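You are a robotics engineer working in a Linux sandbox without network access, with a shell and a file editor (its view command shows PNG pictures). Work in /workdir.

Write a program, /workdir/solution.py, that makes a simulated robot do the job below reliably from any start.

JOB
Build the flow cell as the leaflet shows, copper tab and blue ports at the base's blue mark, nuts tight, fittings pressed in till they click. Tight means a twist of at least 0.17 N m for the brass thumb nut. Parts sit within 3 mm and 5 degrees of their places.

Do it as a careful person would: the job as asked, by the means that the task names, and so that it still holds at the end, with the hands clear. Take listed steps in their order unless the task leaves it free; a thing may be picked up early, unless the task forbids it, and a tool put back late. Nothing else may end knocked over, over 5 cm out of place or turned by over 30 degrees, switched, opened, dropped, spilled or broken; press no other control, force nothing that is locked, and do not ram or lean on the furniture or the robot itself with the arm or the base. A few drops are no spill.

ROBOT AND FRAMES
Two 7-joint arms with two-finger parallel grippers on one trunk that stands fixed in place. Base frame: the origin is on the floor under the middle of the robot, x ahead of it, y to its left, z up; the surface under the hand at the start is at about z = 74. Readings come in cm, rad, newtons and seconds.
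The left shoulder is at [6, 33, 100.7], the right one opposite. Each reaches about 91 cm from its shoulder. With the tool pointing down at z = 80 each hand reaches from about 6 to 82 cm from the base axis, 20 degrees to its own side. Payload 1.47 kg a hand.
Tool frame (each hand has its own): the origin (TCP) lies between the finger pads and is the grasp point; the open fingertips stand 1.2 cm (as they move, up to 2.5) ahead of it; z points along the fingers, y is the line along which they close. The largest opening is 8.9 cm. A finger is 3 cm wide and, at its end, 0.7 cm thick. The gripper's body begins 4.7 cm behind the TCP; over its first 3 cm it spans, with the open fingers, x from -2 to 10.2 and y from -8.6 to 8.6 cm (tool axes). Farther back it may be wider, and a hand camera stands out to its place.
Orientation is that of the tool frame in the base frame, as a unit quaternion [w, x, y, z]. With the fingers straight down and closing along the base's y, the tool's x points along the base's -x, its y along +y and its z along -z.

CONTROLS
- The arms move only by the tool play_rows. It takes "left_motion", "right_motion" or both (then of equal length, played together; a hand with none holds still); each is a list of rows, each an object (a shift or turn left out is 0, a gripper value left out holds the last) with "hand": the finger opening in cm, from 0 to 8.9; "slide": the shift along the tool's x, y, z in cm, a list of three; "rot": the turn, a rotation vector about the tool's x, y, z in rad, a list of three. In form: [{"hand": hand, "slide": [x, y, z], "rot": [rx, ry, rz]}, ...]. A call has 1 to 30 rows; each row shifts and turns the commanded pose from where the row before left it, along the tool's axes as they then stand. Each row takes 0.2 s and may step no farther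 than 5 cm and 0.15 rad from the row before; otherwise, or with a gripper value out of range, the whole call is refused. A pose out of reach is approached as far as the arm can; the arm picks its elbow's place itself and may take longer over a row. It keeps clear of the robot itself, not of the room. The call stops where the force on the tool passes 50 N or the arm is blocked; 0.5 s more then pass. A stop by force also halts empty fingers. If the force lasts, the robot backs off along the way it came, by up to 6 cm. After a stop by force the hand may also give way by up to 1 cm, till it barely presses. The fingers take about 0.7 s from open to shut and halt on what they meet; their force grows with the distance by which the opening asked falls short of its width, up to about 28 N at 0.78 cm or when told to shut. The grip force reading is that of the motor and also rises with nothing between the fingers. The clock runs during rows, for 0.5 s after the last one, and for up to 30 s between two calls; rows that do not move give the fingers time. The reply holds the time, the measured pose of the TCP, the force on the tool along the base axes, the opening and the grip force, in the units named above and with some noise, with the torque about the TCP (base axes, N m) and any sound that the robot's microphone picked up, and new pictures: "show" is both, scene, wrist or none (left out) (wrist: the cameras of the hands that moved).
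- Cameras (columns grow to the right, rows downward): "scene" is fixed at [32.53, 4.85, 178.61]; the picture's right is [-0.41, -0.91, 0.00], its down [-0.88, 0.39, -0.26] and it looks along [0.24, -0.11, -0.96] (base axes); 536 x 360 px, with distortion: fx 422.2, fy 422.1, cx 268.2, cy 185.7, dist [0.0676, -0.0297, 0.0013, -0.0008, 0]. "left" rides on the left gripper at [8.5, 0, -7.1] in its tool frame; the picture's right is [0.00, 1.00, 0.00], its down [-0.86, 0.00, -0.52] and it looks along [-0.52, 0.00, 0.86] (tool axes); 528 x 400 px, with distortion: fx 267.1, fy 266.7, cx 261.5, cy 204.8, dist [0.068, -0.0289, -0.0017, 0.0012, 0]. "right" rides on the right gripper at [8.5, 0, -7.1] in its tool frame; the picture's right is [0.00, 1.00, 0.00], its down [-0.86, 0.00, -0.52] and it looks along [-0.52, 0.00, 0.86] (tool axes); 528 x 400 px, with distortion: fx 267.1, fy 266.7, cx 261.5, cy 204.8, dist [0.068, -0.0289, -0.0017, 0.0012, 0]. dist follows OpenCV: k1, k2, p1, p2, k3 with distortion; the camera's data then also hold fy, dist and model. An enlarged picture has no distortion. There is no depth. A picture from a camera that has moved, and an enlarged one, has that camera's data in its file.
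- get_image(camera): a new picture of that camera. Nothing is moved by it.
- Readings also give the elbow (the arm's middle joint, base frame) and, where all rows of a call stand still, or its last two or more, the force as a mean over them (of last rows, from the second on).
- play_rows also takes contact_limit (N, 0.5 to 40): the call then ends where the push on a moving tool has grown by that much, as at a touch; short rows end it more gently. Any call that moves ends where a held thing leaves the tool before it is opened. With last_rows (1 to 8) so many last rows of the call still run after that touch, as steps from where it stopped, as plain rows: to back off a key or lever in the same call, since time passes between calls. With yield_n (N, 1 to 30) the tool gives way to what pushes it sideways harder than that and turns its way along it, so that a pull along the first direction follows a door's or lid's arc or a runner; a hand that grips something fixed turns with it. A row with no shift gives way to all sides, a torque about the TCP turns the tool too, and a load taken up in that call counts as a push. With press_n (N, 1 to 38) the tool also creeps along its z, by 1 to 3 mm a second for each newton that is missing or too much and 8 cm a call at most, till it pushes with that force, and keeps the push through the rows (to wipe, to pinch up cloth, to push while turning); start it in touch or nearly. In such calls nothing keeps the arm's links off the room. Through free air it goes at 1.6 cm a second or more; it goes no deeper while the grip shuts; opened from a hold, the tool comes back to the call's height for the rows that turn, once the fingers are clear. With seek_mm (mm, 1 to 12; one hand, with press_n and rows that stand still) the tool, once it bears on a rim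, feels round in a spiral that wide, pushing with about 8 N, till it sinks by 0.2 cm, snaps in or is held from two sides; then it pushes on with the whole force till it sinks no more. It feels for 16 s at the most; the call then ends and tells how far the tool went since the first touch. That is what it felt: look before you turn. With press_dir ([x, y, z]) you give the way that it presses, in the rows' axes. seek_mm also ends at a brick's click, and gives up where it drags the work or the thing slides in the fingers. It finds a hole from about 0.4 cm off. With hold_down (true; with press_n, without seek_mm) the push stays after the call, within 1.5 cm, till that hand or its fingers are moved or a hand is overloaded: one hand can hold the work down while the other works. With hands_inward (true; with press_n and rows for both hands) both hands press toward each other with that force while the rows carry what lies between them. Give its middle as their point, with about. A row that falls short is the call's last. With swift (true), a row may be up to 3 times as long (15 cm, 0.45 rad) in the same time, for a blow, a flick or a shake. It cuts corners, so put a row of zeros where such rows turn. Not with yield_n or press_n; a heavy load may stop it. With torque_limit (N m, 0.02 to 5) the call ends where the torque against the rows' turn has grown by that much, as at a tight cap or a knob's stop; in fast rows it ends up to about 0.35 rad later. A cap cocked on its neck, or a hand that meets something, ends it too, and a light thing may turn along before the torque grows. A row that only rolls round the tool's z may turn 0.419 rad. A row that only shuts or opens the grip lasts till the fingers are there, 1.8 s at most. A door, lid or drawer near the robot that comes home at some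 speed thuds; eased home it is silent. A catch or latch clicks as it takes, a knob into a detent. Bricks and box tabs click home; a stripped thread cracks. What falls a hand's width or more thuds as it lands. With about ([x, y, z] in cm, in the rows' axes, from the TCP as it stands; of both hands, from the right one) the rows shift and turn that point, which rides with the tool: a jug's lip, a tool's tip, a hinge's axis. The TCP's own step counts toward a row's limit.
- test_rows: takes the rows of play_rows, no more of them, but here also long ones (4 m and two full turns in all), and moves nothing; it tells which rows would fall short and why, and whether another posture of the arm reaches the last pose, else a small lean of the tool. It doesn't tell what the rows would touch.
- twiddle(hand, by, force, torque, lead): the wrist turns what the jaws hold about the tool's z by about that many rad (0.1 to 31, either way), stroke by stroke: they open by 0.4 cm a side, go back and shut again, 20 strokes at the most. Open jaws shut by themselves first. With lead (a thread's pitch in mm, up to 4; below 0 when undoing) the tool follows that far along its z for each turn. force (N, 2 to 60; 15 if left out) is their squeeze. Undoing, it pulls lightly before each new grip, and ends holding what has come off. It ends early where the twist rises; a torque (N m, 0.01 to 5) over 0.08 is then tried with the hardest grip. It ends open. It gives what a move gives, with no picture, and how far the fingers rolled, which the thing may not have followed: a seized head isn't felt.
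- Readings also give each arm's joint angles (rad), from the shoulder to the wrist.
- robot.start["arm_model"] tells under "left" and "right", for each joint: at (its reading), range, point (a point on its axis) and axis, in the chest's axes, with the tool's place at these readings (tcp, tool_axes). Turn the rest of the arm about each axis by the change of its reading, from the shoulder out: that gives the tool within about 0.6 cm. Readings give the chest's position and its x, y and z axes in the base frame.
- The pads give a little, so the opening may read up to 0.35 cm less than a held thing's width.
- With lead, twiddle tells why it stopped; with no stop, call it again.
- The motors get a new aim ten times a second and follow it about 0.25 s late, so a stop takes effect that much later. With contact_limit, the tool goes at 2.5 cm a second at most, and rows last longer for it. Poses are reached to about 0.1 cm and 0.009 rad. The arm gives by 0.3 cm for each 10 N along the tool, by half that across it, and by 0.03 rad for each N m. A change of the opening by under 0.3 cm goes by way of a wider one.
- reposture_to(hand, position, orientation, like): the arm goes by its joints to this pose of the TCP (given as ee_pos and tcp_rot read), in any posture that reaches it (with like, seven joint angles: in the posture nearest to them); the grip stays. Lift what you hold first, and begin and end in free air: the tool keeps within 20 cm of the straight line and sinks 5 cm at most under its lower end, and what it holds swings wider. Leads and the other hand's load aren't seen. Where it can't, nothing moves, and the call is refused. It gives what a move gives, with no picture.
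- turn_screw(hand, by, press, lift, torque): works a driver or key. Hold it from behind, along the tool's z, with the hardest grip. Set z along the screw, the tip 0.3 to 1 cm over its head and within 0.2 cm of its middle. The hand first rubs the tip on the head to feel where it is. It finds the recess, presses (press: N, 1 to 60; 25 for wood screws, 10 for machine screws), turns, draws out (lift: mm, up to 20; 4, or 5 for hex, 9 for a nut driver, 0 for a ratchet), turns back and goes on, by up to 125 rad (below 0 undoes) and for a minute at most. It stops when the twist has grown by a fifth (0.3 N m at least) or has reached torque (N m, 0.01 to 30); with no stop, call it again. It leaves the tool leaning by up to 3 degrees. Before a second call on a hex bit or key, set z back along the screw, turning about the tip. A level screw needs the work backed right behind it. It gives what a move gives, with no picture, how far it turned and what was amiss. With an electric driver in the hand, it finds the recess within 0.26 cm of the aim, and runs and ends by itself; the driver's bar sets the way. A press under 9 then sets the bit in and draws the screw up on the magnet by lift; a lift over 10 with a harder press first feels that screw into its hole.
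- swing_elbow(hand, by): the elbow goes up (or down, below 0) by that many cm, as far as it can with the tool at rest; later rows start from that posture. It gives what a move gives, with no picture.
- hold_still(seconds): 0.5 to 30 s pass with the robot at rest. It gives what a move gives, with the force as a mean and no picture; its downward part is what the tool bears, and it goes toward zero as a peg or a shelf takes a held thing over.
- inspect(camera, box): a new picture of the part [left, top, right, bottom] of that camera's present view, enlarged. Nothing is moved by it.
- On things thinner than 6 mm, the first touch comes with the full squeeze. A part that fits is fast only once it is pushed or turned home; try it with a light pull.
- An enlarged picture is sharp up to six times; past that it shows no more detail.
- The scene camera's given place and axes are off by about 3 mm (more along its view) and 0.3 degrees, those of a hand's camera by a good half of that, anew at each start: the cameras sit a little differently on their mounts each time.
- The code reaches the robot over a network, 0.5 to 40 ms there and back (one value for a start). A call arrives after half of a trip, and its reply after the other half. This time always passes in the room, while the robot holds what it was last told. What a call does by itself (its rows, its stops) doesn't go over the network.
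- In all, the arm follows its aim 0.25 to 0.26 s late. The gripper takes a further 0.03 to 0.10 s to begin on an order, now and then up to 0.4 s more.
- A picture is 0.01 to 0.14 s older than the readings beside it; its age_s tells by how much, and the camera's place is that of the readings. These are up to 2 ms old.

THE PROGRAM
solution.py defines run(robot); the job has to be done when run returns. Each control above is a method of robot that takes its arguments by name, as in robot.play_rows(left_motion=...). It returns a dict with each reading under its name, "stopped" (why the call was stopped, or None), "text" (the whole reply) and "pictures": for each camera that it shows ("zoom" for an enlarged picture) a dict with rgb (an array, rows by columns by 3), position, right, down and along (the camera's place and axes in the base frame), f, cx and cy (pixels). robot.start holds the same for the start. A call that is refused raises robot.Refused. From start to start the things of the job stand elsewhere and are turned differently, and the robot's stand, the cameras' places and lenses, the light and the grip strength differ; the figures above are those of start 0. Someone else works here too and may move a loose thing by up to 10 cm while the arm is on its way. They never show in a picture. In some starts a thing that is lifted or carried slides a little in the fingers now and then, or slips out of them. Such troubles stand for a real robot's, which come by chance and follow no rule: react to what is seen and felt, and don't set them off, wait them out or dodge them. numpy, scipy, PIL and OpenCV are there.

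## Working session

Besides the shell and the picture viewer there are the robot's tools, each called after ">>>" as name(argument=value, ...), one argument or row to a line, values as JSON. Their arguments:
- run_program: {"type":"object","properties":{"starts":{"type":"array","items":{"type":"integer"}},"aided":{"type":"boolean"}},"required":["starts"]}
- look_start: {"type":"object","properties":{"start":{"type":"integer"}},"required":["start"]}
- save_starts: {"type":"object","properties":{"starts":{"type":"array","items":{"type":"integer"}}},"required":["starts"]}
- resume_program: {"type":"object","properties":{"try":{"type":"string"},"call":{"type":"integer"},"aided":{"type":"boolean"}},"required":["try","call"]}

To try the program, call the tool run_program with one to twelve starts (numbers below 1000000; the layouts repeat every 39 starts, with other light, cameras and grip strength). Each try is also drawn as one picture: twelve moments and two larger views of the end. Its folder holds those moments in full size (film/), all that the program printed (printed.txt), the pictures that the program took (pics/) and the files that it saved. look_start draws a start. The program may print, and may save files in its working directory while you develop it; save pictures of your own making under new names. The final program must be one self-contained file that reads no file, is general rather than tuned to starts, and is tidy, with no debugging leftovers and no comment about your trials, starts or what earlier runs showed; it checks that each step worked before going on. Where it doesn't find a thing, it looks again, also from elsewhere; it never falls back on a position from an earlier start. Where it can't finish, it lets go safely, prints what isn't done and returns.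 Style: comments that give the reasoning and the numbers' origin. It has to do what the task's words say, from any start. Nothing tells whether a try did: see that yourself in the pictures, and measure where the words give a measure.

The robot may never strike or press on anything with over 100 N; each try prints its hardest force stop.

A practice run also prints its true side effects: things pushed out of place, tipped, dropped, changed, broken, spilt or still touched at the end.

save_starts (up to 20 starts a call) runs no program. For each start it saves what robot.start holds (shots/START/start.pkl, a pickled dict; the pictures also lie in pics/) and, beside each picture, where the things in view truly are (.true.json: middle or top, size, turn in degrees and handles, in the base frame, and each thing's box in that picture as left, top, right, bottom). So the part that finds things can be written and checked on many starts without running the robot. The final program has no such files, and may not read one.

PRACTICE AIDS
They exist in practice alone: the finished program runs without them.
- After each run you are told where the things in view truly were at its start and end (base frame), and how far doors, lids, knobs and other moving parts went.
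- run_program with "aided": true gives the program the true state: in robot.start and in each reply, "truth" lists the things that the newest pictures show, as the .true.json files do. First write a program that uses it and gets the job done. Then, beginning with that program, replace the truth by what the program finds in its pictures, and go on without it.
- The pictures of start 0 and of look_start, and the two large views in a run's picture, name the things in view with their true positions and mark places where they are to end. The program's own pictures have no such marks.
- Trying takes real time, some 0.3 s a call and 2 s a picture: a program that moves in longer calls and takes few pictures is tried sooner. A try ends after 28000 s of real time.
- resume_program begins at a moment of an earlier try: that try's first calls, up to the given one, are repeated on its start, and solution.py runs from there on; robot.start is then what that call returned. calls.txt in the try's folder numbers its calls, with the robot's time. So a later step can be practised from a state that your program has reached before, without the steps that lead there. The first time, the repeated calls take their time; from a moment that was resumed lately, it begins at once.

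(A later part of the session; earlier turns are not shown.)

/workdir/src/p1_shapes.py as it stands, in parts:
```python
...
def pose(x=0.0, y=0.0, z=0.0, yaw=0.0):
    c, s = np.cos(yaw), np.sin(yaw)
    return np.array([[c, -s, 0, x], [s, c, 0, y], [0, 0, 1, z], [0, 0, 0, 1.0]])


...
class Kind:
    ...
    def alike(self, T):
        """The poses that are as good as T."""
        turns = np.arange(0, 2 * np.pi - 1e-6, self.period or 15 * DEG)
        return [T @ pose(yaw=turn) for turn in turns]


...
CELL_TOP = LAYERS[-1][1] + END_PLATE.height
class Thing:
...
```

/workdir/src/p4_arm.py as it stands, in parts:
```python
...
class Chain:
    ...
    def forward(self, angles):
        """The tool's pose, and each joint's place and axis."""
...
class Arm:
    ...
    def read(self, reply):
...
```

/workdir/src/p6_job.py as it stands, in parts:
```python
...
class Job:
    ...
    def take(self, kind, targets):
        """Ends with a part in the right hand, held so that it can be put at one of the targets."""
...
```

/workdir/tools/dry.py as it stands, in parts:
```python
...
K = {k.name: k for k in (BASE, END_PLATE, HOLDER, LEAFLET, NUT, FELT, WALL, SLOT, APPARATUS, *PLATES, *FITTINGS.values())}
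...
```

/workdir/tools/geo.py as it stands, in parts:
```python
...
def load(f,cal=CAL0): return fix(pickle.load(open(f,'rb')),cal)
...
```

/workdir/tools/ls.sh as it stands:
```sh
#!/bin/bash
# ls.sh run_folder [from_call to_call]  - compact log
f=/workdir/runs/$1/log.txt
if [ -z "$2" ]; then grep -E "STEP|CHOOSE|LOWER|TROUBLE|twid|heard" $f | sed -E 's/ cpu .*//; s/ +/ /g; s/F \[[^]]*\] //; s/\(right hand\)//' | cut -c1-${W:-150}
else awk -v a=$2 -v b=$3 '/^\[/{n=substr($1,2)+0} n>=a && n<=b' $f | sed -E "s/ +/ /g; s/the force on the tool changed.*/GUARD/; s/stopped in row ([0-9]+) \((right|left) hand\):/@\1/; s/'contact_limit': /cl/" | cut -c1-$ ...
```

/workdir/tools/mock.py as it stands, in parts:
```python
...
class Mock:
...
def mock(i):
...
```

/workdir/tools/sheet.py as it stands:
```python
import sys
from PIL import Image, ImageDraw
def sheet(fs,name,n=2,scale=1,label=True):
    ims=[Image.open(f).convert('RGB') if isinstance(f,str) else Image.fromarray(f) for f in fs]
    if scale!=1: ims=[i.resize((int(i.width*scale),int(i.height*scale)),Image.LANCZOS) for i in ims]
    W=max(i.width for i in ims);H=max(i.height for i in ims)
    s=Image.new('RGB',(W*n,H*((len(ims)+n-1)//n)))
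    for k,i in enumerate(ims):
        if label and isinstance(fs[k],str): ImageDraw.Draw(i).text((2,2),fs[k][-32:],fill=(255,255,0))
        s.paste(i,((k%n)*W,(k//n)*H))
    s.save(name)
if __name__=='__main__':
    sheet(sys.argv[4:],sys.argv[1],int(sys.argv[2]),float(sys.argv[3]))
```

```bash
cd /workdir; cat src/p6_job.py
```

```text
# ---------------------------------------------------------------------------------------------
# The job
# ---------------------------------------------------------------------------------------------

# Camera places 44 cm over the bench and the tool's pitch there; each picture covers 52 x 40 cm.
STATIONS = [(44, -33, 15), (60, -31, 15), (72, -32, 24), (68, 5, 22), (58, 6, 15), (44, 5, 15)]
HOVER = 84.2      # a part's foot, when it is measured over the cell: clear of rods and fittings
TORQUE = 0.22     # N m; 0.17 is asked for, and the wrist reads torques to about 0.03


class Job:
    def __init__(self, robot):
        self.right = Arm(robot, 'right', pose(36, -28, 102) @ tool(0))
        self.left = Arm(robot, 'left', pose(25, 42, 105) @ tool(-30 * DEG))
        self.room, self.slots, self.loose, self.base, self.grey = {}, [], [], None, None
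        self.built = []  # the parts in the cell, with their poses in the base's frame
        self.parts = [kind for kind, _ in LAYERS] + [NUT] * 4 + [FITTINGS[c] for c, _, _ in PORTS]
        self.surveys, self.in_doubt = 0, True

    # ----- what stands where -----

    def cell(self):
        if self.base is None:
            return []
        return [Thing(BASE, self.base)] + [Thing(t.kind, self.base @ t.T) for t in self.built]

    def things(self, but=None):
        return [t for t in [*self.room.values(), *self.slots, *self.cell(), *self.loose] if t is not but]

    def park(self, arm):
        if apart(arm.T, arm.rest) > 2 and not arm.go([arm.rest], blocks_of(self.things())):
            raise Trouble(f'the {arm.name} arm has no free way to its place of rest')

    def use(self, arm):
        """Takes the other arm out of this one's way."""
        self.park(self.left if arm is self.right else self.right)

    def go(self, arm, poses):
        self.use(arm)
        return arm.go(poses, blocks_of(self.things()))

    def overview(self, arm, stations):
        """Pictures from high up; in each survey they are taken from somewhat different places."""
        views, (shift, yaw) = [], [(-3, -15 * DEG), (0, 0), (3, 20 * DEG)][self.surveys % 3]
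        arm.rise()
        arm.grip(8.9)
        for x, y, pitch in stations:
            if self.go(arm, [pose(x + shift, y + aside, 118) @ tool(yaw, pitch * DEG) @ pose(-8.5, 0, 7.1)
                             for aside in (0, 4, 8, 12)]):
                views.append(arm.picture([99, 0, 429, 250]))  # the part that the fingers leave free
        if not views:
            raise Trouble('no place was found to look from')
        return views

    def find_fixture(self, kind, search):
        found = search()
        if not found:
            raise Trouble(f'the {kind.name} was not found')
        self.room[kind] = max(found, key=lambda thing: thing.score)

    def study_base(self, views):
        """Looks at the base from all sides, to place it exactly and to find its blue mark.  As
        long as it is bare, it also shows how the camera sits on its mount."""
        arm, close = self.right, []
        corners = place(self.base, patch(0, 0, 4.2, (6.5, 4.7, 4.2)))
        for side in heading(self.base) + np.arange(4) * np.pi / 2:
            if self.go(arm, [pose(*self.base[:2, 3], TABLE + 3, side + turn * DEG)
                             @ pose(25 * np.sin(slant * DEG), 0, 25 * np.cos(slant * DEG))
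                             @ tool(0, pitch * DEG) @ pose(-8.5, 0, 7.1)
                             for turn in (0, 25, -25, 45, -45) for slant, pitch in ((38, 0), (28, 14), (22, 24))]):
                close.append(arm.look(corners))
        finder = Finder(close + views, self.grey, self.cell()[1:])
        self.base = finder.again(Thing(BASE, self.base), level_spread(0.3, 0.02)).T
        if not self.built:
            self.base, arm.mount, _ = fit_mount(finder.views, BASE.shape, self.base, arm.mount)
        turned = self.base @ pose(yaw=np.pi)
        marks = [finder.blue_mark(T) for T in (self.base, turned)]
        if max(mark or 0 for mark in marks) < 0.15:
            raise Trouble("the base's blue mark was not seen")
        self.base = self.base if (marks[0] or 0) > (marks[1] or 0) else turned

    def find_cell(self, views):
        finder = Finder(views, self.grey, self.room.values())
        if self.base is not None:
            near = Finder(views, self.grey, self.cell()[1:]).again(self.cell()[0], level_spread(0.3, 0.03))
            if near.score > 0.45 and apart(near.T, self.base) < 0.3:
                return
        if any(thing.kind is END_PLATE for thing in self.built):
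            found = finder.end_plates(TABLE + LAYERS[-1][1])
        else:
            found = finder.level_things(BASE, TABLE, 4)
        if not found:
            raise Trouble('the base was not found')
        self.base = at_height(max(found, key=lambda thing: thing.score).T, TABLE)
        try:
            self.study_base(views)
        except Trouble:
            self.base = None
            raise

    def survey(self):
        """Finds the room, the cell and all parts that are still to be built in."""
        self.surveys += 1
        if WALL not in self.room:  # the elbow works close to it; tipping the hand is safe before that
            arm = self.right
            arm.slide(pose(*arm.T[:3, 3]) @ step(turn=(-15 * DEG, 0, 0)) @ tool(np.pi - 0.2 * (self.surveys - 1)))
            self.find_fixture(WALL, Finder([arm.picture([0, 0, *PICTURE])], None).wall)
        views = self.overview(self.right, STATIONS)
        if APPARATUS not in self.room:
            # Most of what the pictures show is bench.
            self.grey = np.median(np.concatenate([v.rgb[::4, ::4].reshape(-1, 3) for v in views]), axis=0)
            self.find_fixture(WALL, Finder(views, self.grey).wall)
            self.find_fixture(LEAFLET, Finder(views, self.grey).leaflet)
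            self.find_fixture(APPARATUS, Finder(self.overview(self.left, [(63, 20, 24)]), self.grey).apparatus)
        self.find_cell(views)
        finder = Finder(views, self.grey, [t for t in self.room.values() if t.kind is not HOLDER] + self.cell())
        wanted, self.loose = self.parts[len(self.built):], []

        def seek(kinds, search):
            missing = [kind for kind in wanted if kind in kinds]
            for thing in finder.keep(search(), missing) if missing else []:
                wanted.remove(thing.kind)
                self.loose.append(thing)

        seek([END_PLATE], lambda: finder.end_plates(TABLE))
        seek(PLATES, lambda: finder.plates(TABLE + RAIL_TOP) + (finder.plates(TABLE) if self.slots else []))
        if not self.slots and self.loose:
            self.slots = [Thing(SLOT, at_height(t.T, TABLE)) for t in self.loose if t.kind in PLATES]
        finder.known += self.slots
        holders = [holder for holder in finder.level_things(HOLDER, TABLE, 8) if holder.score > 0.6]
        self.room.update({HOLDER: holder for holder in finder.keep(holders, [HOLDER])})
        seek([FELT], lambda: finder.felts(TABLE))
        for kind in (NUT, *FITTINGS.values()):
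            seek([kind], lambda: finder.round_things(kind))
        self.in_doubt = False

    def look_at(self, arm, *things):
        """A finder on a close picture of some things, in which all the others may hide them."""
        points = np.concatenate([place(t.T, t.kind.shape.edges[:, 0]) for t in things])
        view = arm.look(np.r_[points + [0.8, 0.8, 0], points - [0.8, 0.8, 0]])
        return Finder([view], self.grey)

    def measure(self, finder, thing, spread, arm=None):
        """A thing's pose and score in a close picture, with the others as what may hide it."""
        finder.known = [t for t in self.things() if t.kind is not thing.kind or apart(t.T, thing.T) > 0.01
                        or abs(t.T[2, 3] - thing.T[2, 3]) > 0.01]
        if arm and arm.load:
            finder.known.append(Thing(arm.load.kind, arm.T @ arm.load.T))
        return finder.again(thing, np.asarray(spread, float))

    def measure_cell(self, finder):
        base = self.measure(finder, self.cell()[0], level_spread(0.15, 0.015), self.right)
        if base.score < 0.35:
            raise Trouble('the base is not where it was')
        self.base = base.T

    def measure_load(self, finder, arm):
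        """The part may have slid in the fingers; the pads leave it three ways to move."""
        held = Thing(arm.load.kind, arm.T @ arm.load.T)
        near, far = (self.measure(finder, held, [shift, 0.06, shift, 0.005, turn, 0.005])
                     for shift, turn in ((0.12, 0.02), (0.6, 0.2)))
        best = far if far.score > near.score + 0.06 else near
        if best.score < 0.35:
            raise Trouble(f'the {held.kind.name} does not sit in the fingers as it should')
        arm.load.T = inverse(arm.T) @ best.T

    # ----- taking and setting down -----

    def choose(self, kind, targets):
        """A part, an arm, a grasp, and where to set it down first if it can't go straight in."""
        arms, shoulder = [self.right, self.left], pose(*self.right.chain.points[0])
        things = sorted((t for t in self.loose if t.kind is kind), key=lambda t: apart(t.T, shoulder))
        if not things:
            raise Trouble(f'no {kind.name} was found')
        planners = [Planner(self.things(but=thing)) for thing in things]
        for thing, planner in zip(things, planners):
            way = not is_lying(thing) and planner.transfer(thing, targets, arms[:1], DIRECT)
            if way:
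                return thing, *way, None
        for thing, planner in zip(things, planners):
            way = planner.detour(thing, targets, self.slots, arms)
            if way:
                return thing, *way
        raise Trouble(f'there is no room to grasp the {kind.name}')

    def come_over(self, arm, T, opening, but=None):
        """Goes to the height of travel over a tool pose, in a posture that is good down there."""
        self.use(arm)
        angles = Planner(self.things(but)).rate(arm, T, opening)[1]
        if angles is None:
            raise Trouble(f'the {arm.name} hand has no room at {T[:3, 3].round()}')
        way = difference(arm.T, at_height(T, arm.T[2, 3]))
        there = np.abs(way * [1, 1, 1, 10, 10, 10]).max() < 1 and np.abs(angles - arm.angles).max() < 0.4
        if not there and not arm.travel(at_height(T, max(TRAVEL, T[2, 3])), angles, blocks_of(self.things())):
            raise Trouble(f'the {arm.name} arm has no free way to {T[:3, 3].round()}')

    def come_down(self, arm, T):
        arm.slide(raised(T, 3.5))
        if arm.slide(T, pace=0.35, guard=5) and arm.T[2, 3] > T[2, 3] + 0.2:
            raise Trouble(f'the {arm.name} hand met something on its way down')

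    def pick(self, arm, thing, grasp):
        kind, width = thing.kind, span(thing.kind, inverse(grasp) @ thing.T)
        self.come_down(arm, grasp)
        arm.grip(width - 0.8)  # gives the full squeeze, and leaves a sign if the part is lost
        if abs(arm.opening - width) > 0.35:
            raise Trouble(f'the fingers closed to {arm.opening} cm on the {kind.name}')
        hold = inverse(arm.T) @ thing.T
        if not kind.period and not is_lying(thing):  # turn its frame so that y is the closing line
            hold = hold @ pose(yaw=heading(arm.T) - heading(thing.T))
        hold[1, 3] = 0  # the fingers have centred it
        arm.load, arm.span = Thing(kind, hold), width
        self.loose.remove(thing)
        arm.slide(raised(arm.T, 1.2), pace=0.3)
        arm.rise()

    def take(self, kind, targets):
        """Ends with a part in the right hand, held so that it can be put at one of the targets."""
        for _ in range(8):
            thing, arm, grasp, stopover = self.choose(kind, targets)
            opening = opening_for(kind, inverse(grasp) @ thing.T)
            self.come_over(arm, grasp, opening, but=thing)
            arm.grip(opening)
            spread = [0.05, 0.3, 0.3, 0.1, 0.05, 0] if is_lying(thing) else level_spread(0.35, 0.05)
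            seen = self.measure(self.look_at(arm, thing), thing, spread)
            if seen.score < 0.4:
                raise Trouble(f'the {kind.name} is not where it was')
            moved, thing.T = seen.T @ inverse(thing.T), seen.T
            grasp, planned = moved @ grasp, grasp
            if apart(grasp, planned) < 0.7 and hand_gap(grasp, arm.opening, blocks_of(self.things(thing))) > 0.05:
                self.pick(arm, thing, grasp)
                if stopover is None:
                    return
                self.set_down(arm, stopover)
        raise Trouble(f'the {kind.name} could not be brought within reach')

    def carry_over(self, arm, targets):
        """Carries the load over the best of some targets, which it returns."""
        target = Planner(self.things()).put(arm, arm.load.kind, arm.load.T, targets)
        if target is None:
            raise Trouble(f'the {arm.load.kind.name} cannot be put down as it is held')
        self.come_over(arm, target @ inverse(arm.load.T), opening_for(arm.load.kind, arm.load.T, letting_go=True))
        return target

    def let_go(self, arm):
        held, arm.load = arm.load, None
        arm.grip(opening_for(held.kind, held.T, letting_go=True))
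        arm.slide(raised(arm.T, 2.5), pace=0.5)
        arm.rise()

    def set_down(self, arm, targets):
        target = self.carry_over(arm, targets)
        self.measure_load(self.look_at(arm, Thing(arm.load.kind, arm.T @ arm.load.T)), arm)
        put = target @ inverse(arm.load.T)
        arm.slide(raised(put, 3))
        if not arm.slide(raised(put, 0.7), pace=0.4, guard=4):
            arm.slide(raised(put, -0.5), pace=0.07, guard=2.5)
        self.loose.append(Thing(arm.load.kind, target))
        self.let_go(arm)

    # ----- the leaflet's steps -----

    def draw_base_near(self):
        """Nuts are turned with the fingers straight down.  If a rod stands too far out for that,
        the base is drawn nearer by its pins, as little as will do."""
        arm = self.right

        def reach(T):
            return max(apart(T @ pose(x, y), pose(*arm.chain.points[0])) for x, y in RODS)

        if reach(self.base) < UPRIGHT_REACH + 0.5:
            return
        goal = nearer_place(self.base, reach, [*self.room.values(), *self.slots], self.loose)
        planner = Planner(self.things())
        grasp = min((self.base @ grasp_pose((0, 0, BASE.tips + 1), BASE.tips, yaw, 0, BASE.width)
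                     for yaw in (np.pi / 2, -np.pi / 2)), key=lambda T: planner.rate(arm, T, 7.6)[0])
        self.come_over(arm, grasp, 7.6)
        arm.grip(7.6)
        hold = inverse(grasp) @ self.base
        self.measure_cell(self.look_at(arm, self.cell()[0]))
        self.come_down(arm, self.base @ inverse(hold))
        arm.grip(BASE.width - 0.8)
        arm.slide(goal @ inverse(hold), pace=0.2, give=25)
        self.base = pose(*(arm.T @ hold)[:2, 3], TABLE, heading(arm.T @ hold))
        arm.grip(7.6)
        arm.rise()
        self.measure_cell(self.look_at(arm, self.cell()[0]))
        if reach(self.base) > UPRIGHT_REACH + 0.5:
            raise Trouble('the base did not follow the hand')

    def aim(self, spot):
        """Holds the load over its spot in the cell, measures both in one picture, and returns the
        tool pose that seats it."""
        arm, kind = self.right, self.right.load.kind
        spot = inverse(self.base) @ self.carry_over(arm, kind.alike(self.base @ spot))
        arm.slide(at_height(self.base @ spot, HOVER) @ inverse(arm.load.T))
        finder = self.look_at(arm, self.cell()[0], Thing(kind, arm.T @ arm.load.T))
        self.measure_load(finder, arm)
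        self.measure_cell(finder)
        put = self.base @ spot @ inverse(arm.load.T)
        if hand_gap(put, opening_for(kind, arm.load.T, letting_go=True), blocks_of(self.things())) < 0.05:
            raise Trouble(f'the {kind.name} has slid too far in the fingers')
        return put

    def lower(self, put, entry):
        """Lowers the load until it bears, slowly from where it may first touch (entry: how far
        over its seat that is).  Returns how far short of the seat it came to rest."""
        arm, start = self.right, raised(put, entry + 0.3)
        arm.slide(at_height(put, arm.T[2, 3]), pace=0.3)
        if not arm.slide(start, pace=0.5, guard=5):
            for _ in range(2):
                if apart(arm.T, start) > 0.035:
                    arm.slide(start)
            # The tapers of pins and holes take up what is left of the error, if the arm gives way.
            if not self.sink(put[2, 3] + max(entry - 0.7, -0.35), 0.1) and entry > 0.35:
                self.sink(put[2, 3] - 0.35, 0.2)
        return arm.T[2, 3] - put[2, 3]

    def sink(self, z, pace):
        return self.right.slide(at_height(self.right.T, z), pace, guard=10, give=2)

    def press(self, force, **options):
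        arm = self.right
        arm.play([{}] * 6, press_n=force, press_dir=(-arm.T[2, :3]).tolist(), **options)

    def build_in(self, kind, spot, seat):
        """Takes a part and brings it to its spot in the cell; seat does the last centimetres
        and tells whether that worked."""
        self.take(kind, kind.alike(self.base @ spot))
        for attempt in range(3):
            if seat(self.aim(spot), attempt):
                self.built.append(Thing(kind, spot))
                self.let_go(self.right)
                return
            self.right.slide(raised(self.right.T, 1), pace=0.3)
            self.right.rise(TRAVEL - 3)
        raise Trouble(f'the {kind.name} does not go into its place')

    def check_last(self):
        """Looks whether the part that was built in last has stayed there."""
        part = self.cell()[-1]
        finder = self.look_at(self.right, self.cell()[0], part)
        self.measure_cell(finder)
        seen = self.measure(finder, part, [0.06, 0.06, 0.2, 0, 0, 0.01])
        if seen.score < 0.3:
            self.built.pop()
            raise Trouble(f'the {part.kind.name} is not in its place')

    def stack(self, kind, foot):
        entry = {FELT: 0.6, END_PLATE: ROD_TOP - foot}.get(kind, PIN_TOP - foot)

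        def seat(put, attempt):
            # Fingertips that reach round a thin plate come to rest on the layer below it.
            tips = place(put, hand_points(kind.width)[0])[:, 2].min()
            allowed = 0.15 + max(TABLE + foot - tips, 0)
            if self.lower(put, entry) > allowed and attempt:
                self.press(6, seek_mm=2)
                self.sink(put[2, 3] - 0.35, 0.2)
            return -0.25 < self.right.T[2, 3] - put[2, 3] < allowed

        self.build_in(kind, pose(z=foot), seat)
        self.check_last()

    def start_nut(self, x, y):
        """Sets a nut on its rod, where it sinks by 0.7 cm until the threads meet."""
        def seat(put, attempt):
            if self.lower(put, 0.7) > 0.3 and attempt:
                self.press(6, seek_mm=2)
            return self.right.T[2, 3] - put[2, 3] < 0.3

        self.build_in(NUT, pose(x, y, ROD_TOP - 0.7), seat)
        self.check_last()

    def tighten(self, index):
        """Turns a nut until it takes the torque, and sees that it then lies on the end plate."""
        arm, tight = self.right, False
        for _ in range(7):
            nut, planner = self.cell()[index + 1], Planner(self.things())
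            if not tight:
                grasp = min(grasps(nut, 0), key=lambda T: planner.rate(arm, T, 3.6)[0])
                self.come_over(arm, grasp, 3.6)
                hold = inverse(grasp) @ nut.T
            finder = self.look_at(arm, self.cell()[0], nut)
            self.measure_cell(finder)
            seen = self.measure(finder, self.cell()[index + 1], [0.02, 0.02, 0.4, 0, 0, 0])
            if seen.score < 0.3:
                raise Trouble('the nut is not on its rod')
            self.built[index].T[2, 3] = max(seen.T[2, 3] - TABLE, CELL_TOP)
            if tight and seen.T[2, 3] - TABLE < CELL_TOP + 0.2:
                return
            if tight:
                raise Trouble('the nut turns hard before it is down')
            arm.grip(3.6)
            self.come_down(arm, self.cell()[index + 1].T @ inverse(hold))
            arm.call('twiddle', hand='right', by=31, lead=1.0, torque=TORQUE)  # M6: 1 mm a turn
            tight = 'torque asked' in arm.text
            arm.slide(raised(arm.T, 2.5), pace=0.5)
            arm.rise()
        raise Trouble('the nut does not get tight')

    def press_in(self, colour, x, y):
        arm = self.right

        def latched():
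            return arm.sounds[-1:] in (['snap'], ['click'])

        def seat(put, attempt):
            arm.sounds = []
            self.lower(put, BODY[0])
            for force in (6, 10, 16):
                if not latched():
                    on_rim = arm.T[2, 3] - put[2, 3] > 0.6 and force > 6
                    self.press(force, **({'seek_mm': 2} if on_rim else {}))
            return latched()

        self.build_in(FITTINGS[colour], pose(x, y, CELL_TOP - BODY[0]), seat)
        self.check_last()

    # ----- the whole -----

    def get_clear(self):
        """Sets down what the hands hold, and lifts them."""
        for arm in (self.right, self.left):
            if arm.load:
                arm.rise()
                held = Thing(arm.load.kind, arm.T @ arm.load.T)
                places = itertools.islice(Planner(self.things()).free_places(held, self.slots), 6)
                self.set_down(arm, [T for spot in places for T in held.kind.alike(spot)])
            if arm.T[2, 3] < TRAVEL - 3:
                arm.grip(arm.opening + 1.0)
            arm.rise()

    def attempt(self, action):
        """Does a step; after a mishap it gets clear, looks at everything anew and tries again."""
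        for _ in range(5):
            try:
                if self.in_doubt:
                    self.get_clear()
                    self.survey()
                action()
                return True
            except Trouble as trouble:
                print(f'{trouble}; looking again')
                self.in_doubt = True
        return False

    def steps(self):
        bind, first_nut = functools.partial, len(LAYERS)
        yield 'bring the base within reach', self.draw_base_near
        for kind, foot in LAYERS:
            yield f'stack the {kind.name}', bind(self.stack, kind, foot)
        for i, (x, y) in enumerate(RODS):
            yield f'set on nut {i + 1}', bind(self.start_nut, x, y)
            yield f'tighten nut {i + 1}', bind(self.tighten, first_nut + i)
        for colour, x, y in PORTS:
            yield f'press in a {colour} fitting', bind(self.press_in, colour, x, y)


def run(robot):
    job = Job(robot)
    steps = list(job.steps())
    while steps and job.attempt(steps[0][1]):
        steps.pop(0)
    try:
        job.get_clear()
        job.park(job.right)
    except Trouble as trouble:
        print(trouble)
    print('Not done: ' + '; '.join(name for name, _ in steps) if steps else 'The cell is built.')
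```

```bash
cd /workdir; for s in 0 9; do echo == $s; grep -n "refused" runs/021_start$s/log.txt | head -3 | cut -c1-400; grep -c . runs/021_start$s/log.txt; tail -n 8 runs/021_start$s/printed.txt | cut -c1-300; done; tools/ls.sh 021_start9 | tail -n 8
```

```text
== 0
833
reposture_to was refused: it found no way there; nothing moved; looking again
reposture_to was refused: it found no way there; nothing moved; looking again
reposture_to was refused: it found no way there; nothing moved; looking again
reposture_to was refused: it found no way there; nothing moved; looking again
reposture_to was refused: it found no way there; nothing moved; looking again
reposture_to was refused: it found no way there; nothing moved
Not done: press in a red fitting; press in a blue fitting; press in a blue fitting
sim 1648 s, real 3162 s, cpu 243 s
== 9
420
reposture_to was refused: it found no way there; nothing moved; looking again
reposture_to was refused: it found no way there; nothing moved; looking again
reposture_to was refused: it found no way there; nothing moved; looking again
reposture_to was refused: it found no way there; nothing moved; looking again
reposture_to was refused: it found no way there; nothing moved; looking again
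reposture_to was refused: it found no way there; nothing moved
Not done: stack the titanium anode; stack the end plate; set on nut 1; tighten nut 1; set on nut 2; tighten nut 2; set on nut 3; tighten nut 3; set on nut 4; tighten nut 4; press in a red fitting; press in a red fitting; press in a blue fitting; press in a blue fitting
sim 565 s, real 795 s, cpu 97 s
[255 455s] CHOOSE flow frame (62.69 6.24 75.50 y178.5 t0.0) right (62.69 6.24 77.83 y-1.5 t0.0) direct
[271 482s] LOWER short -0.05 off [0.06 0. ]
[275 486s] STEP 9 stack the gasket
[275 486s] CHOOSE gasket (73.31 13.99 75.50 y178.7 t0.0) left (73.31 13.99 77.45 y-1.3 t0.0) via (62.69 6.24 75.50 y178.5 t0.0)
[292 516s] CHOOSE gasket (62.69 6.24 75.50 y178.5 t0.0) right (62.69 6.24 77.45 y-1.5 t0.0) direct
[308 544s] LOWER short 0.31 off [-0.04 0.01]
[312 547s] STEP 10 stack the titanium anode
[312 547s] CHOOSE titanium anode (73.55 21.97 75.50 y-1.5 t0.0) left (71.80 22.02 77.84 y-1.5 t45.0) via (62.69 6.24 75.50 y-1.5 t0.0)
```

```bash
cd /workdir; cat tools/mock.py; cat tools/off.py; cat tools/dry.py
```

```text
exec(open('/workdir/tools/dry.py').read().split("if __name__")[0])
import traceback
class Mock:
    class Refused(Exception): pass
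    def __init__(s,st):
        s.start=st; s.r=dict(st); s.ch={h:Chain(st,h) for h in ('left','right')}; s.T={}; s.warn=[]; s.n=0
        for h in s.ch:
            w,x,y,z=st[h+'_tcp_rot']; T=pose(*st[h+'_ee_pos']); T[:3,:3]=Rotation.from_quat([x,y,z,w]).as_matrix(); s.T[h]=T
    def out(s,h,text=''):
        T=s.T[h]; x,y,z,w=Rotation.from_matrix(T[:3,:3]).as_quat(); s.n+=1
        s.r.update({h+'_ee_pos':T[:3,3].tolist(),h+'_tcp_rot':[w,x,y,z],h+'_wrist_force':[0,0,0],'stopped':None,'text':text}); return dict(s.r)
    def reposture_to(s,hand,position,orientation,like):
        w,x,y,z=orientation; T=pose(*position); T[:3,:3]=Rotation.from_quat([x,y,z,w]).as_matrix(); s.T[hand]=T; s.r[hand+'_joint angles']=like; return s.out(hand)
    def play_rows(s,left_motion=None,right_motion=None,**o):
        h='left' if left_motion else 'right'; rows=left_motion or right_motion; assert len(rows)<=30
        for r in rows:
            assert np.linalg.norm(r.get('slide',0))<5 and np.linalg.norm(r.get('rot',0))<0.15
            s.T[h]=s.T[h]@step(r.get('slide',(0,0,0)),r.get('rot',(0,0,0)))
            if 'hand' in r: s.r[h+'_width']=r['hand']+0.8*(r['hand']<s.r[h+'_width']-1 and s.T[h][2,3]<85.5)
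        q=np.array(s.r[h+'_joint angles'],float)
        for _ in range(20):
            S,P,A=s.ch[h].forward(q); miss=np.r_[s.T[h][:3,3]-S[:3,3],30*cv2.Rodrigues(s.T[h][:3,:3]@S[:3,:3].T)[0][:,0]]
            J=np.r_[np.cross(A,S[:3,3]-P).T,30*A.T]; d=J.T@np.linalg.solve(J@J.T+2*np.eye(6),miss); q+=d*min(1,0.2/(np.abs(d).max()+1e-9))
        if np.linalg.norm(miss)>0.3 or q[3]<0.55 or abs(q[6])>3.0: s.warn.append(f'IK {h} {s.T[h][:3,3].round()} {q.round(1)}')
        s.r[h+'_joint angles']=q.tolist()
        return s.out(h,'heard: snap' if 'press_n' in o else '')
    def twiddle(s,**k): s.tight=True; return s.out('right','rose to the torque asked for')
    def hold_still(s,**k): return s.out('right')
def mock(i):
    ref,_=setup(i); st=ref.right.robot.start; rob=Mock(st); job=Job(rob); rob.tight=False
    job.right.picture=job.left.picture=lambda box: None
    def survey():
        job.surveys+=1; job.room={WALL:ref.room[WALL]}; n=len(job.overview(job.right,STATIONS)); job.room[LEAFLET]=ref.room[LEAFLET]
        n+=10*len(job.overview(job.left,[(63,20,24)]))
        if job.surveys==1: job.base,job.room,job.slots,job.loose=ref.base,ref.room,ref.slots,ref.loose
        else: job.room=ref.room
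        if n!=16: rob.warn.append(f'views {n}')
        job.in_doubt=False
    job.survey=survey
    job.look_at=lambda *a: None
    def measure(f,t,sp,arm=None):
        if t.kind is NUT and rob.tight: rob.tight=False; return Thing(NUT,at_height(t.T,TABLE+CELL_TOP),0.9)
        return Thing(t.kind,t.T,0.9)
    job.measure=measure
    def lower(put,entry): job.right.slide(put); return 0
    job.lower=lower
    for name,act in job.steps():
        if job.in_doubt: job.survey()
        try: act()
        except Trouble as e: rob.warn.append(f'{name}: {e}'); break
    job.get_clear(); job.park(job.right)
    return rob
if __name__=='__main__':
    for i in map(int,sys.argv[1:]):
        t=time.time()
        try: r=mock(i); print(i,'%.0fs'%(time.time()-t),r.n,r.warn[:4],flush=True)
        except Exception: print(i,traceback.format_exc()[-500:])
import pickle,json,glob,time,sys
sys.path.insert(0,'/workdir/tools')
for f in sorted(glob.glob('/workdir/src/p*.py')): exec(compile(open(f).read(),f,'exec'))
from sheet import sheet
np.set_printoptions(precision=3,suppress=True,linewidth=170)
def toolT(t): 
    T=np.eye(4); T[:3,3]=t[0]; T[:3,:3]=t[1]; return T
def mk(p,w=8.9,mount=np.eye(4)):
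    return View(p,mount,finger_shape(p.get('width',w)).blocks_at(toolT(p['tcp'])) if 'tcp' in p else [])
def survey_views(i):
    s=[p for p in pickle.load(open(f'/workdir/data/survey{i}.pkl','rb')) if 'dist' not in p]
    tr={}
    for p in pickle.load(open(f'/workdir/data/survey{i}.pkl','rb')):
        for t in p['truth'] or []: tr[(t['name'],round(t['centre'][0]),round(t['centre'][1]))]=t
    return [mk(p) for p in s],list(tr.values())
def draw(view,things,scale=1,blocks=()):
    im=cv2.resize(np.clip(view.rgb,0,255).astype(np.uint8),None,fx=scale,fy=scale,interpolation=cv2.INTER_CUBIC)
    for shape,T in things:
        pts,_=shape.seen_from(place(inverse(T),view.eye)); w=place(T,pts); k=view.shows(w,shape.blocks_at(T)+list(blocks))
        for u in (view.pixels(w[k])+0.5)*scale-0.5: cv2.circle(im,(int(u[0]*16),int(u[1]*16)),14,(0,255,0),-1,cv2.LINE_AA,4)
    return im
REGION=(26,100,-64,32)
def run_views(d):
    out=[]
    for p in pickle.load(open(f'/workdir/runs/{d}/pics.pkl','rb')):
        p['rgb']=cv2.imdecode(p['rgb'],1); v=View(p,p['mount'],finger_shape(p['width']).blocks_at(p['T'])); v.n=p['n']; v.truth=p['truth']; v.tool=p['T']; v.raw=p['rgb']; v.width=p['width']; out.append(v)
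    return out
def save(ims,cols,f='/tmp/o.png',scale=1):
    h=max(i.shape[0] for i in ims); w=max(i.shape[1] for i in ims)
    ims=[cv2.copyMakeBorder(i,0,h-i.shape[0],0,w-i.shape[1],0) for i in ims]; ims+=[0*ims[0]]*(-len(ims)%cols)
    im=np.vstack([np.hstack(ims[k:k+cols]) for k in range(0,len(ims),cols)])
    cv2.imwrite(f,cv2.resize(im,None,fx=scale,fy=scale,interpolation=cv2.INTER_AREA if scale<1 else cv2.INTER_CUBIC)[...,::-1])
exec(open('/workdir/tools/off.py').read())
class R:
    Refused=Exception
    def __init__(s,st): s.start=st
K = {k.name: k for k in (BASE, END_PLATE, HOLDER, LEAFLET, NUT, FELT, WALL, SLOT, APPARATUS, *PLATES, *FITTINGS.values())}
def setup(i):
    st=pickle.load(open(f'/workdir/shots/{i}/start.pkl','rb')); st.setdefault('stopped',None); st.setdefault('text','')
    job=Job(R(st)); kn=[Thing(K[n],T,s) for n,T,s in pickle.load(open(f'/workdir/data/known{i}.pkl','rb'))]
    wanted=list(job.parts)
    for t in sorted(kn,key=lambda t:-t.score):
        if t.kind is BASE: job.base=t.T
        elif t.kind in (WALL,LEAFLET,HOLDER): job.room[t.kind]=t
        elif t.kind in wanted: wanted.remove(t.kind); job.loose.append(t)
    _,tr=survey_views(i); b=[t for t in tr if t['name']=='cell base'][0]
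    yaw=[v for k,v in b.items() if 'turn' in k or 'yaw' in k][0]
    if abs(wrap(heading(job.base)-yaw*DEG))>1: job.base=job.base@pose(yaw=np.pi)
    job.slots=[Thing(SLOT,at_height(t.T,TABLE)) for t in job.loose if t.kind in PLATES]
    fl=max(job.slots,key=lambda s:s.T[0,3]+s.T[1,3]); job.room[APPARATUS]=Thing(APPARATUS,pose(fl.T[0,3]-2.5+5.15,job.room[WALL].T[1,3]+78.2+3.4,TABLE))
    return job,wanted
import os
ONLY=eval(os.environ.get('ONLY','None'))
def dry(job):
    out=[]
    def reach(T): return max(apart(T@pose(x,y),pose(*job.right.chain.points[0])) for x,y in RODS)
    if reach(job.base)>=UPRIGHT_REACH+0.5:
        g=nearer_place(job.base,reach,[*job.room.values(),*job.slots],job.loose); out.append('nudge %.1f/%.0f'%(apart(g,job.base),wrap(heading(g)-heading(job.base))/DEG)); job.base=g
    spots=[pose(z=f) for _,f in LAYERS]+[pose(x,y,CELL_TOP) for x,y in RODS]+[pose(x,y,CELL_TOP-BODY[0]) for _,x,y in PORTS]
    for n,(kind,spot) in enumerate(zip(job.parts,spots)):
        if ONLY and n+1 not in ONLY:
            job.built.append(Thing(kind,spot)); c=[t for t in job.loose if t.kind is kind]; job.loose.remove(c[0]); continue
        sp=spot if kind is not NUT else raised(spot,0.6)
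        txt=''
        for _ in range(5):
            try: thing,arm,grasp,stop=job.choose(kind,kind.alike(job.base@sp))
            except Trouble as e:
                c=[t for t in job.loose if t.kind is kind]; txt+=' FAIL%s'%[t.T[:2,3].round().tolist() for t in c]
                if c: job.loose.remove(c[0])
                break
            job.loose.remove(thing); p=round((np.pi-tilt(grasp))/DEG)
            if stop is None:
                if p: txt+=f' p{p}'
                break
            T=Planner(job.things()).put(arm,kind,inverse(grasp)@thing.T,stop); job.loose.append(Thing(kind,T))
            txt+=f' {arm.name[0].upper()}{p}>'+('rail' if T[2,3]>75.2 and kind in PLATES else 'laid' if tilt(T)>1 else 'bench')
        if txt: out.append(f'{n+1}{kind.name[:4]}:'+txt)
        job.built.append(Thing(kind,spot))
        if kind is NUT:
            pl=Planner(job.things(but=None)); nut=job.cell()[-1]
            c=min(pl.rate(job.right,T,3.6)[0] for T in grasps(nut,0))
            if c==np.inf: out.append(f'{n+1} NOTURN')
    return out
if __name__=='__main__':
    for i in map(int,sys.argv[1:]):
        t=time.time(); job,w=setup(i)
        try: o=dry(job)
        except Trouble as e: o=['TROUBLE',str(e)]
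        print(i,'%.0fs'%(time.time()-t),[k.name for k in w] or '',' | '.join(o),flush=True)
```

```bash
cd /workdir; W=260 tools/ls.sh 021_start9 312 345 | head -50; echo; grep -n "CHOOSE red" runs/021_start0/log.txt | cut -c1-200; tail -n 22 runs/021_start0/log.txt | cut -c1-230
```

```text
[312 547s] measure base (55.84 -9.08 74.00 y46.8 t0.0) d [ 0.02 -0.01 0. 0. 0. -0.18] score 0.73
[312 547s] measure gasket (55.82 -9.07 79.06 y46.9 t0.0) d [ 0.01 0.01 -0. 0. 0. -0.06] score 0.76
[312 547s] STEP 10 stack the titanium anode
[312 547s] CHOOSE titanium anode (73.55 21.97 75.50 y-1.5 t0.0) left (71.80 22.02 77.84 y-1.5 t45.0) via (62.69 6.24 75.50 y-1.5 t0.0) cpu 1.7
[313 551s] repo r 0 [35.94, -28.04, 102.07] w 5.99 F [-1.5, 0.5, 0.4] q3 0.5 q7 -0.2
[314 555s] repo l 0 [71.82, 21.97, 89.99] w 5.99 F [-0.4, 0.0, -0.5] q3 1.0 q7 -1.7
[315 556s] play l 1 [71.82, 21.99, 89.95] w 6.26 F [0.5, 0.5, -0.4] q3 0.9 q7 -1.7
[316 556s] measure titanium anode (73.61 21.99 75.50 y-1.7 t0.0) d [ 0.06 0.01 0. 0. 0. -0.24] score 0.60
[317 558s] play l 6 [71.87, 22.0, 81.42] w 6.26 F [0.5, -0.8, 0.3] q3 0.8 q7 -1.4
[318 561s] play l 11 {cl5} [71.8, 22.02, 77.77] w 6.26 F [0.0, 0.1, -0.3] q3 0.8 q7 -1.3
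[319 562s] play l 1 [71.82, 22.01, 77.81] w 5.03 F [0.1, -0.6, 0.8] q3 0.8 q7 -1.3
[320 563s] play l 4 [71.8, 22.03, 79.02] w 5.03 F [0.0, 1.0, -0.8] q3 0.8 q7 -1.3
[321 565s] play l 7 [71.89, 22.15, 90.0] w 5.03 F [0.3, -0.6, -0.3] q3 0.9 q7 -1.8

799:[603 1600s] CHOOSE red fitting (65.55 -41.91 74.00 y0.0 t0.0) right (65.55 -41.91 78.00 y-15.0 t0.0) direct cpu 1.1
824:[622 1627s] CHOOSE red fitting (86.53 -37.09 74.00 y0.0 t0.0) right (86.19 -37.28 78.11 y-150.0 t32.0) via (64.00 -36.00 74.00 y0.0 t0.0) cpu 4.7
[614 1616s]   measure base (58.29 -12.11 74.00 y15.2 t0.0) d [-0.02  0.03  0.    0.    0.    0.23] score 0.65
[615 1617s]     play r 1  [60.13, -13.19, 88.14] w 1.24 F [0.7, -0.3, -1.4] q3 0.0 q7 0.3
[616 1619s]     play r 6 {'contact_limit': 5} [60.09, -13.14, 85.33] w 1.24 F [-0.9, 0.3, -0.6] q3 0.0 q7 0.4
[617 1622s]     play r 10 {'contact_limit': 10} [60.08, -13.17, 84.32] w 1.24 F [-0.9, -0.7, 0.1] q3 0.0 q7 0.4
[618 1623s]     play r 3 {'contact_limit': 10} [60.07, -13.2, 84.1] w 1.24 F [-2.7, -1.3, 4.9] q3 0.0 q7 0.4 heard: snap
[618 1623s]   LOWER short -0.03 off [-0.03  0.06]
[619 1624s]     play r 1  [60.06, -13.2, 84.1] w 1.73 F [0.3, 0.8, 0.0] q3 0.0 q7 0.4
[620 1626s]     play r 6  [60.02, -13.16, 86.59] w 1.73 F [0.4, -0.5, 0.2] q3 0.0 q7 0.4
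[621 1627s]     play r 3  [60.03, -13.21, 89.96] w 1.73 F [0.2, 0.3, 0.8] q3 0.0 q7 0.4
[622 1627s]   measure base (58.24 -12.11 74.00 y15.2 t0.0) d [-0.05  0.01  0.    0.    0.    0.01] score 0.76
[622 1627s]   measure red fitting (60.09 -13.22 80.09 y15.2 t0.0) d [-0.01 -0.04 -0.04  0.    0.   -0.  ] score 0.82
[622 1627s] STEP 21 press in a red fitting
[622 1627s] CHOOSE red fitting (86.53 -37.09 74.00 y0.0 t0.0) right (86.19 -37.28 78.11 y-150.0 t32.0) via (64.00 -36.00 74.00 y0.0 t0.0) cpu 4.7
[623 1635s]     repo r 0  [86.18, -37.33, 89.93] w 1.73 F [0.0, -0.2, -0.9] q3 -0.0 q7 2.3
[624 1636s]     play r 1  [86.18, -37.28, 90.01] w 2.56 F [-0.7, -0.3, 0.0] q3 -0.0 q7 2.3
[625 1636s]   measure red fitting (86.45 -37.05 74.00 y0.0 t0.0) d [-0.08  0.04  0.    0.    0.    0.  ] score 0.75
[626 1638s]     play r 6  [86.13, -37.24, 81.59] w 2.56 F [-0.6, -0.3, -0.2] q3 0.0 q7 2.2
[627 1640s]     play r 10 {'contact_limit': 5} [86.08, -37.34, 78.12] w 2.56 F [-1.0, -0.5, -0.4] q3 0.0 q7 2.2
[628 1641s]     play r 1  [86.0, -37.3, 78.15] w 1.28 F [0.9, -0.2, -0.1] q3 0.0 q7 2.2
[629 1643s]     play r 4  [86.02, -37.3, 79.33] w 1.28 F [-0.1, -0.2, -0.2] q3 0.0 q7 2.2
[630 1645s]     play r 7  [86.01, -37.3, 89.95] w 1.28 F [0.0, 0.7, -0.4] q3 -0.0 q7 2.2
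[631 1648s]     repo r 0  [84.34, -38.1, 90.95] w 1.28 F [0.3, -0.1, 0.3] q3 -0.0 q7 2.0
```

```bash
cd /workdir; cat > /tmp/d.py <<'E'
exec(open('/workdir/tools/mock.py').read().split("def mock(i)")[0])
def restore(job, st):
    f = lambda L: [Thing(K[n], T, s) for n, T, s in L]
    job.room = {t.kind: t for t in f(st['room'])}; job.slots = f(st['slots']); job.loose = f(st['loose']); job.built = f(st['built'])
    job.base, job.grey, job.right.mount, job.surveys, job.in_doubt = st['base'], st['grey'], st['mount'], 1, False
for s,stp in ((9,10),(0,21)):
    st=pickle.load(open(f'/workdir/shots/{s}/start.pkl','rb')); st.setdefault('stopped',None); st.setdefault('text','')
    rob=Mock(st); job=Job(rob); restore(job,pickle.load(open(f'/workdir/runs/021_start{s}/states.pkl','rb'))[stp])
    job.look_at=lambda *a: None; job.measure=lambda f,t,sp,arm=None: Thing(t.kind,t.T,0.9)
    old=rob.reposture_to
    def rp(hand,position,orientation,like):
        a=getattr(job,hand); q0=a.angles; P=np.array([a.chain.forward(q)[0][:3,3] for q in np.linspace(q0,like,30)])
        d=P[-1]-P[0]; t=np.clip((P-P[0])@d/(d@d),0,1); dev=np.linalg.norm(P-P[0]-t[:,None]*d,axis=1).max()
        print(hand,bool(a.load),P[0].round(),P[-1].round(),'dev %.1f sink %.1f'%(dev,min(P[0,2],P[-1,2])-P[:,2].min()),np.round(q0,1),np.round(like,1))
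        return old(hand,position,orientation,like)
    rob.reposture_to=rp
    kind=job.parts[len(job.built)]
    spot=pose(z=5.35) if s==9 else pose(1.45,1.5,CELL_TOP-0.9)
    job.take(kind,kind.alike(job.base@spot)); print(job.left.chain.limits.T)
E
python3 /tmp/d.py
```

```text
right False [ 40. -23. 100.] [ 36. -28. 102.] dev 1.1 sink 0.0 [ 0.3 -0.4 -0.   2.3 -0.   1.2 -2.8] [-0.5 -0.7  0.5  2.4  0.3  1.4 -0.2]
left False [ 37.  13. 109.] [72. 22. 90.] dev 27.0 sink 0.0 [ 1.1 -0.4 -0.4  2.  -0.1  1.5 -2.4] [-0.3  0.8  1.   1.6  1.5 -0.7 -1.7]
left True [72. 22. 90.] [61.  6. 90.] dev 15.6 sink 0.2 [-0.3  0.8  0.9  1.6  1.5 -0.7 -1.7] [ 0.5  0.3  0.   2.1 -1.4  0.3  1.7]
left False [61.  6. 90.] [ 25.  42. 105.] dev 20.0 sink 0.0 [ 0.5  0.3 -0.   2.1 -1.4  0.3  1.7] [-0.4 -1.   0.   2.5 -0.   1.6 -1. ]
right False [ 36. -28. 102.] [63.  6. 90.] dev 12.0 sink 0.0 [-0.5 -0.7  0.5  2.4  0.3  1.4 -0.2] [ 0.6  0.9  0.   0.9 -0.   1.3  0.6]
[[-3.054 -2.025 -3.054 -0.052 -3.054 -1.658 -3.054]
 [ 3.054  2.059  3.054  3.159  3.054  3.107  3.054]]
left False [ 43.  18. 107.] [ 25.  42. 105.] dev 4.2 sink 0.0 [ 0.7 -0.3 -0.2  2.  -0.1  1.4 -2.7] [-0.4 -1.   0.   2.5  0.   1.6 -1. ]
right False [ 40. -24. 106.] [ 86. -37.  90.] dev 11.4 sink 0.0 [ 0.8 -0.5 -0.4  2.2 -0.2  1.4 -2.7] [-0.1  1.   0.   0.8  0.4  0.9  2.3]
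right True [ 86. -37.  90.] [ 85. -38.  91.] dev 0.0 sink 0.0 [-0.1  1.  -0.   0.8  0.4  0.9  2.3] [-0.1  1.   0.   0.9  0.4  0.9  2. ]
right True [ 85. -38.  91.] [ 67. -36.  90.] dev 3.4 sink 1.8 [-0.1  1.   0.   0.9  0.4  0.9  2. ] [ 0.   0.8  0.   1.  -0.3  1.6 -0.3]
right True [ 67. -36.  90.] [ 64. -36.  90.] dev 0.1 sink 0.1 [ 0.   0.8  0.   1.  -0.3  1.6 -0.3] [ 0.1  0.9  0.   1.  -0.3  1.7 -0.7]
right False [ 64. -36.  90.] [ 64. -36.  90.] dev 0.8 sink 0.6 [ 0.1  0.9  0.   1.  -0.3  1.7 -0.7] [-0.1  0.4  0.   1.7  0.   1.  -0.1]
[[-3.054 -2.025 -3.054 -0.052 -3.054 -1.658 -3.054]
 [ 3.054  2.059  3.054  3.159  3.054  3.107  3.054]]
```

```bash
cd /workdir; for d in runs/02[01]_*; do echo $d $(grep "^sim" $d/printed.txt) $(stat -c %y $d/log.txt | cut -c12-19) $(stat -c %w $d/log.txt | cut -c12-19); done; tools/ls.sh 021_start11 | sed -n '1,200p' | awk '/STEP/' | cut -c1-60 | paste - - - | column -t | cut -c1-200
```

```text
runs/020_start0 sim 28 s, real 28 s, cpu 4 s 20:38:55 20:38:27
runs/020_start1 sim 28 s, real 28 s, cpu 4 s 20:38:55 20:38:27
runs/020_start11 sim 28 s, real 27 s, cpu 3 s 20:39:09 20:38:42
runs/020_start12 sim 30 s, real 28 s, cpu 4 s 20:39:11 20:38:43
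runs/020_start15 sim 12 s, real 8 s, cpu 2 s 20:38:36 20:38:28
runs/020_start18 sim 30 s, real 28 s, cpu 4 s 20:39:10 20:38:42
runs/020_start6 sim 8 s, real 6 s, cpu 3 s 20:38:48 20:38:42
runs/020_start9 sim 27 s, real 27 s, cpu 4 s 20:38:54 20:38:27
runs/021_start0 sim 1648 s, real 3162 s, cpu 243 s 21:48:59 20:57:36
runs/021_start1 sim 3591 s, real 6840 s, cpu 204 s 22:51:38 20:57:38
runs/021_start11 sim 1776 s, real 3428 s, cpu 243 s 21:54:47 20:57:39
runs/021_start9 sim 565 s, real 795 s, cpu 97 s 21:10:43 20:57:39bash: column: command not found
```

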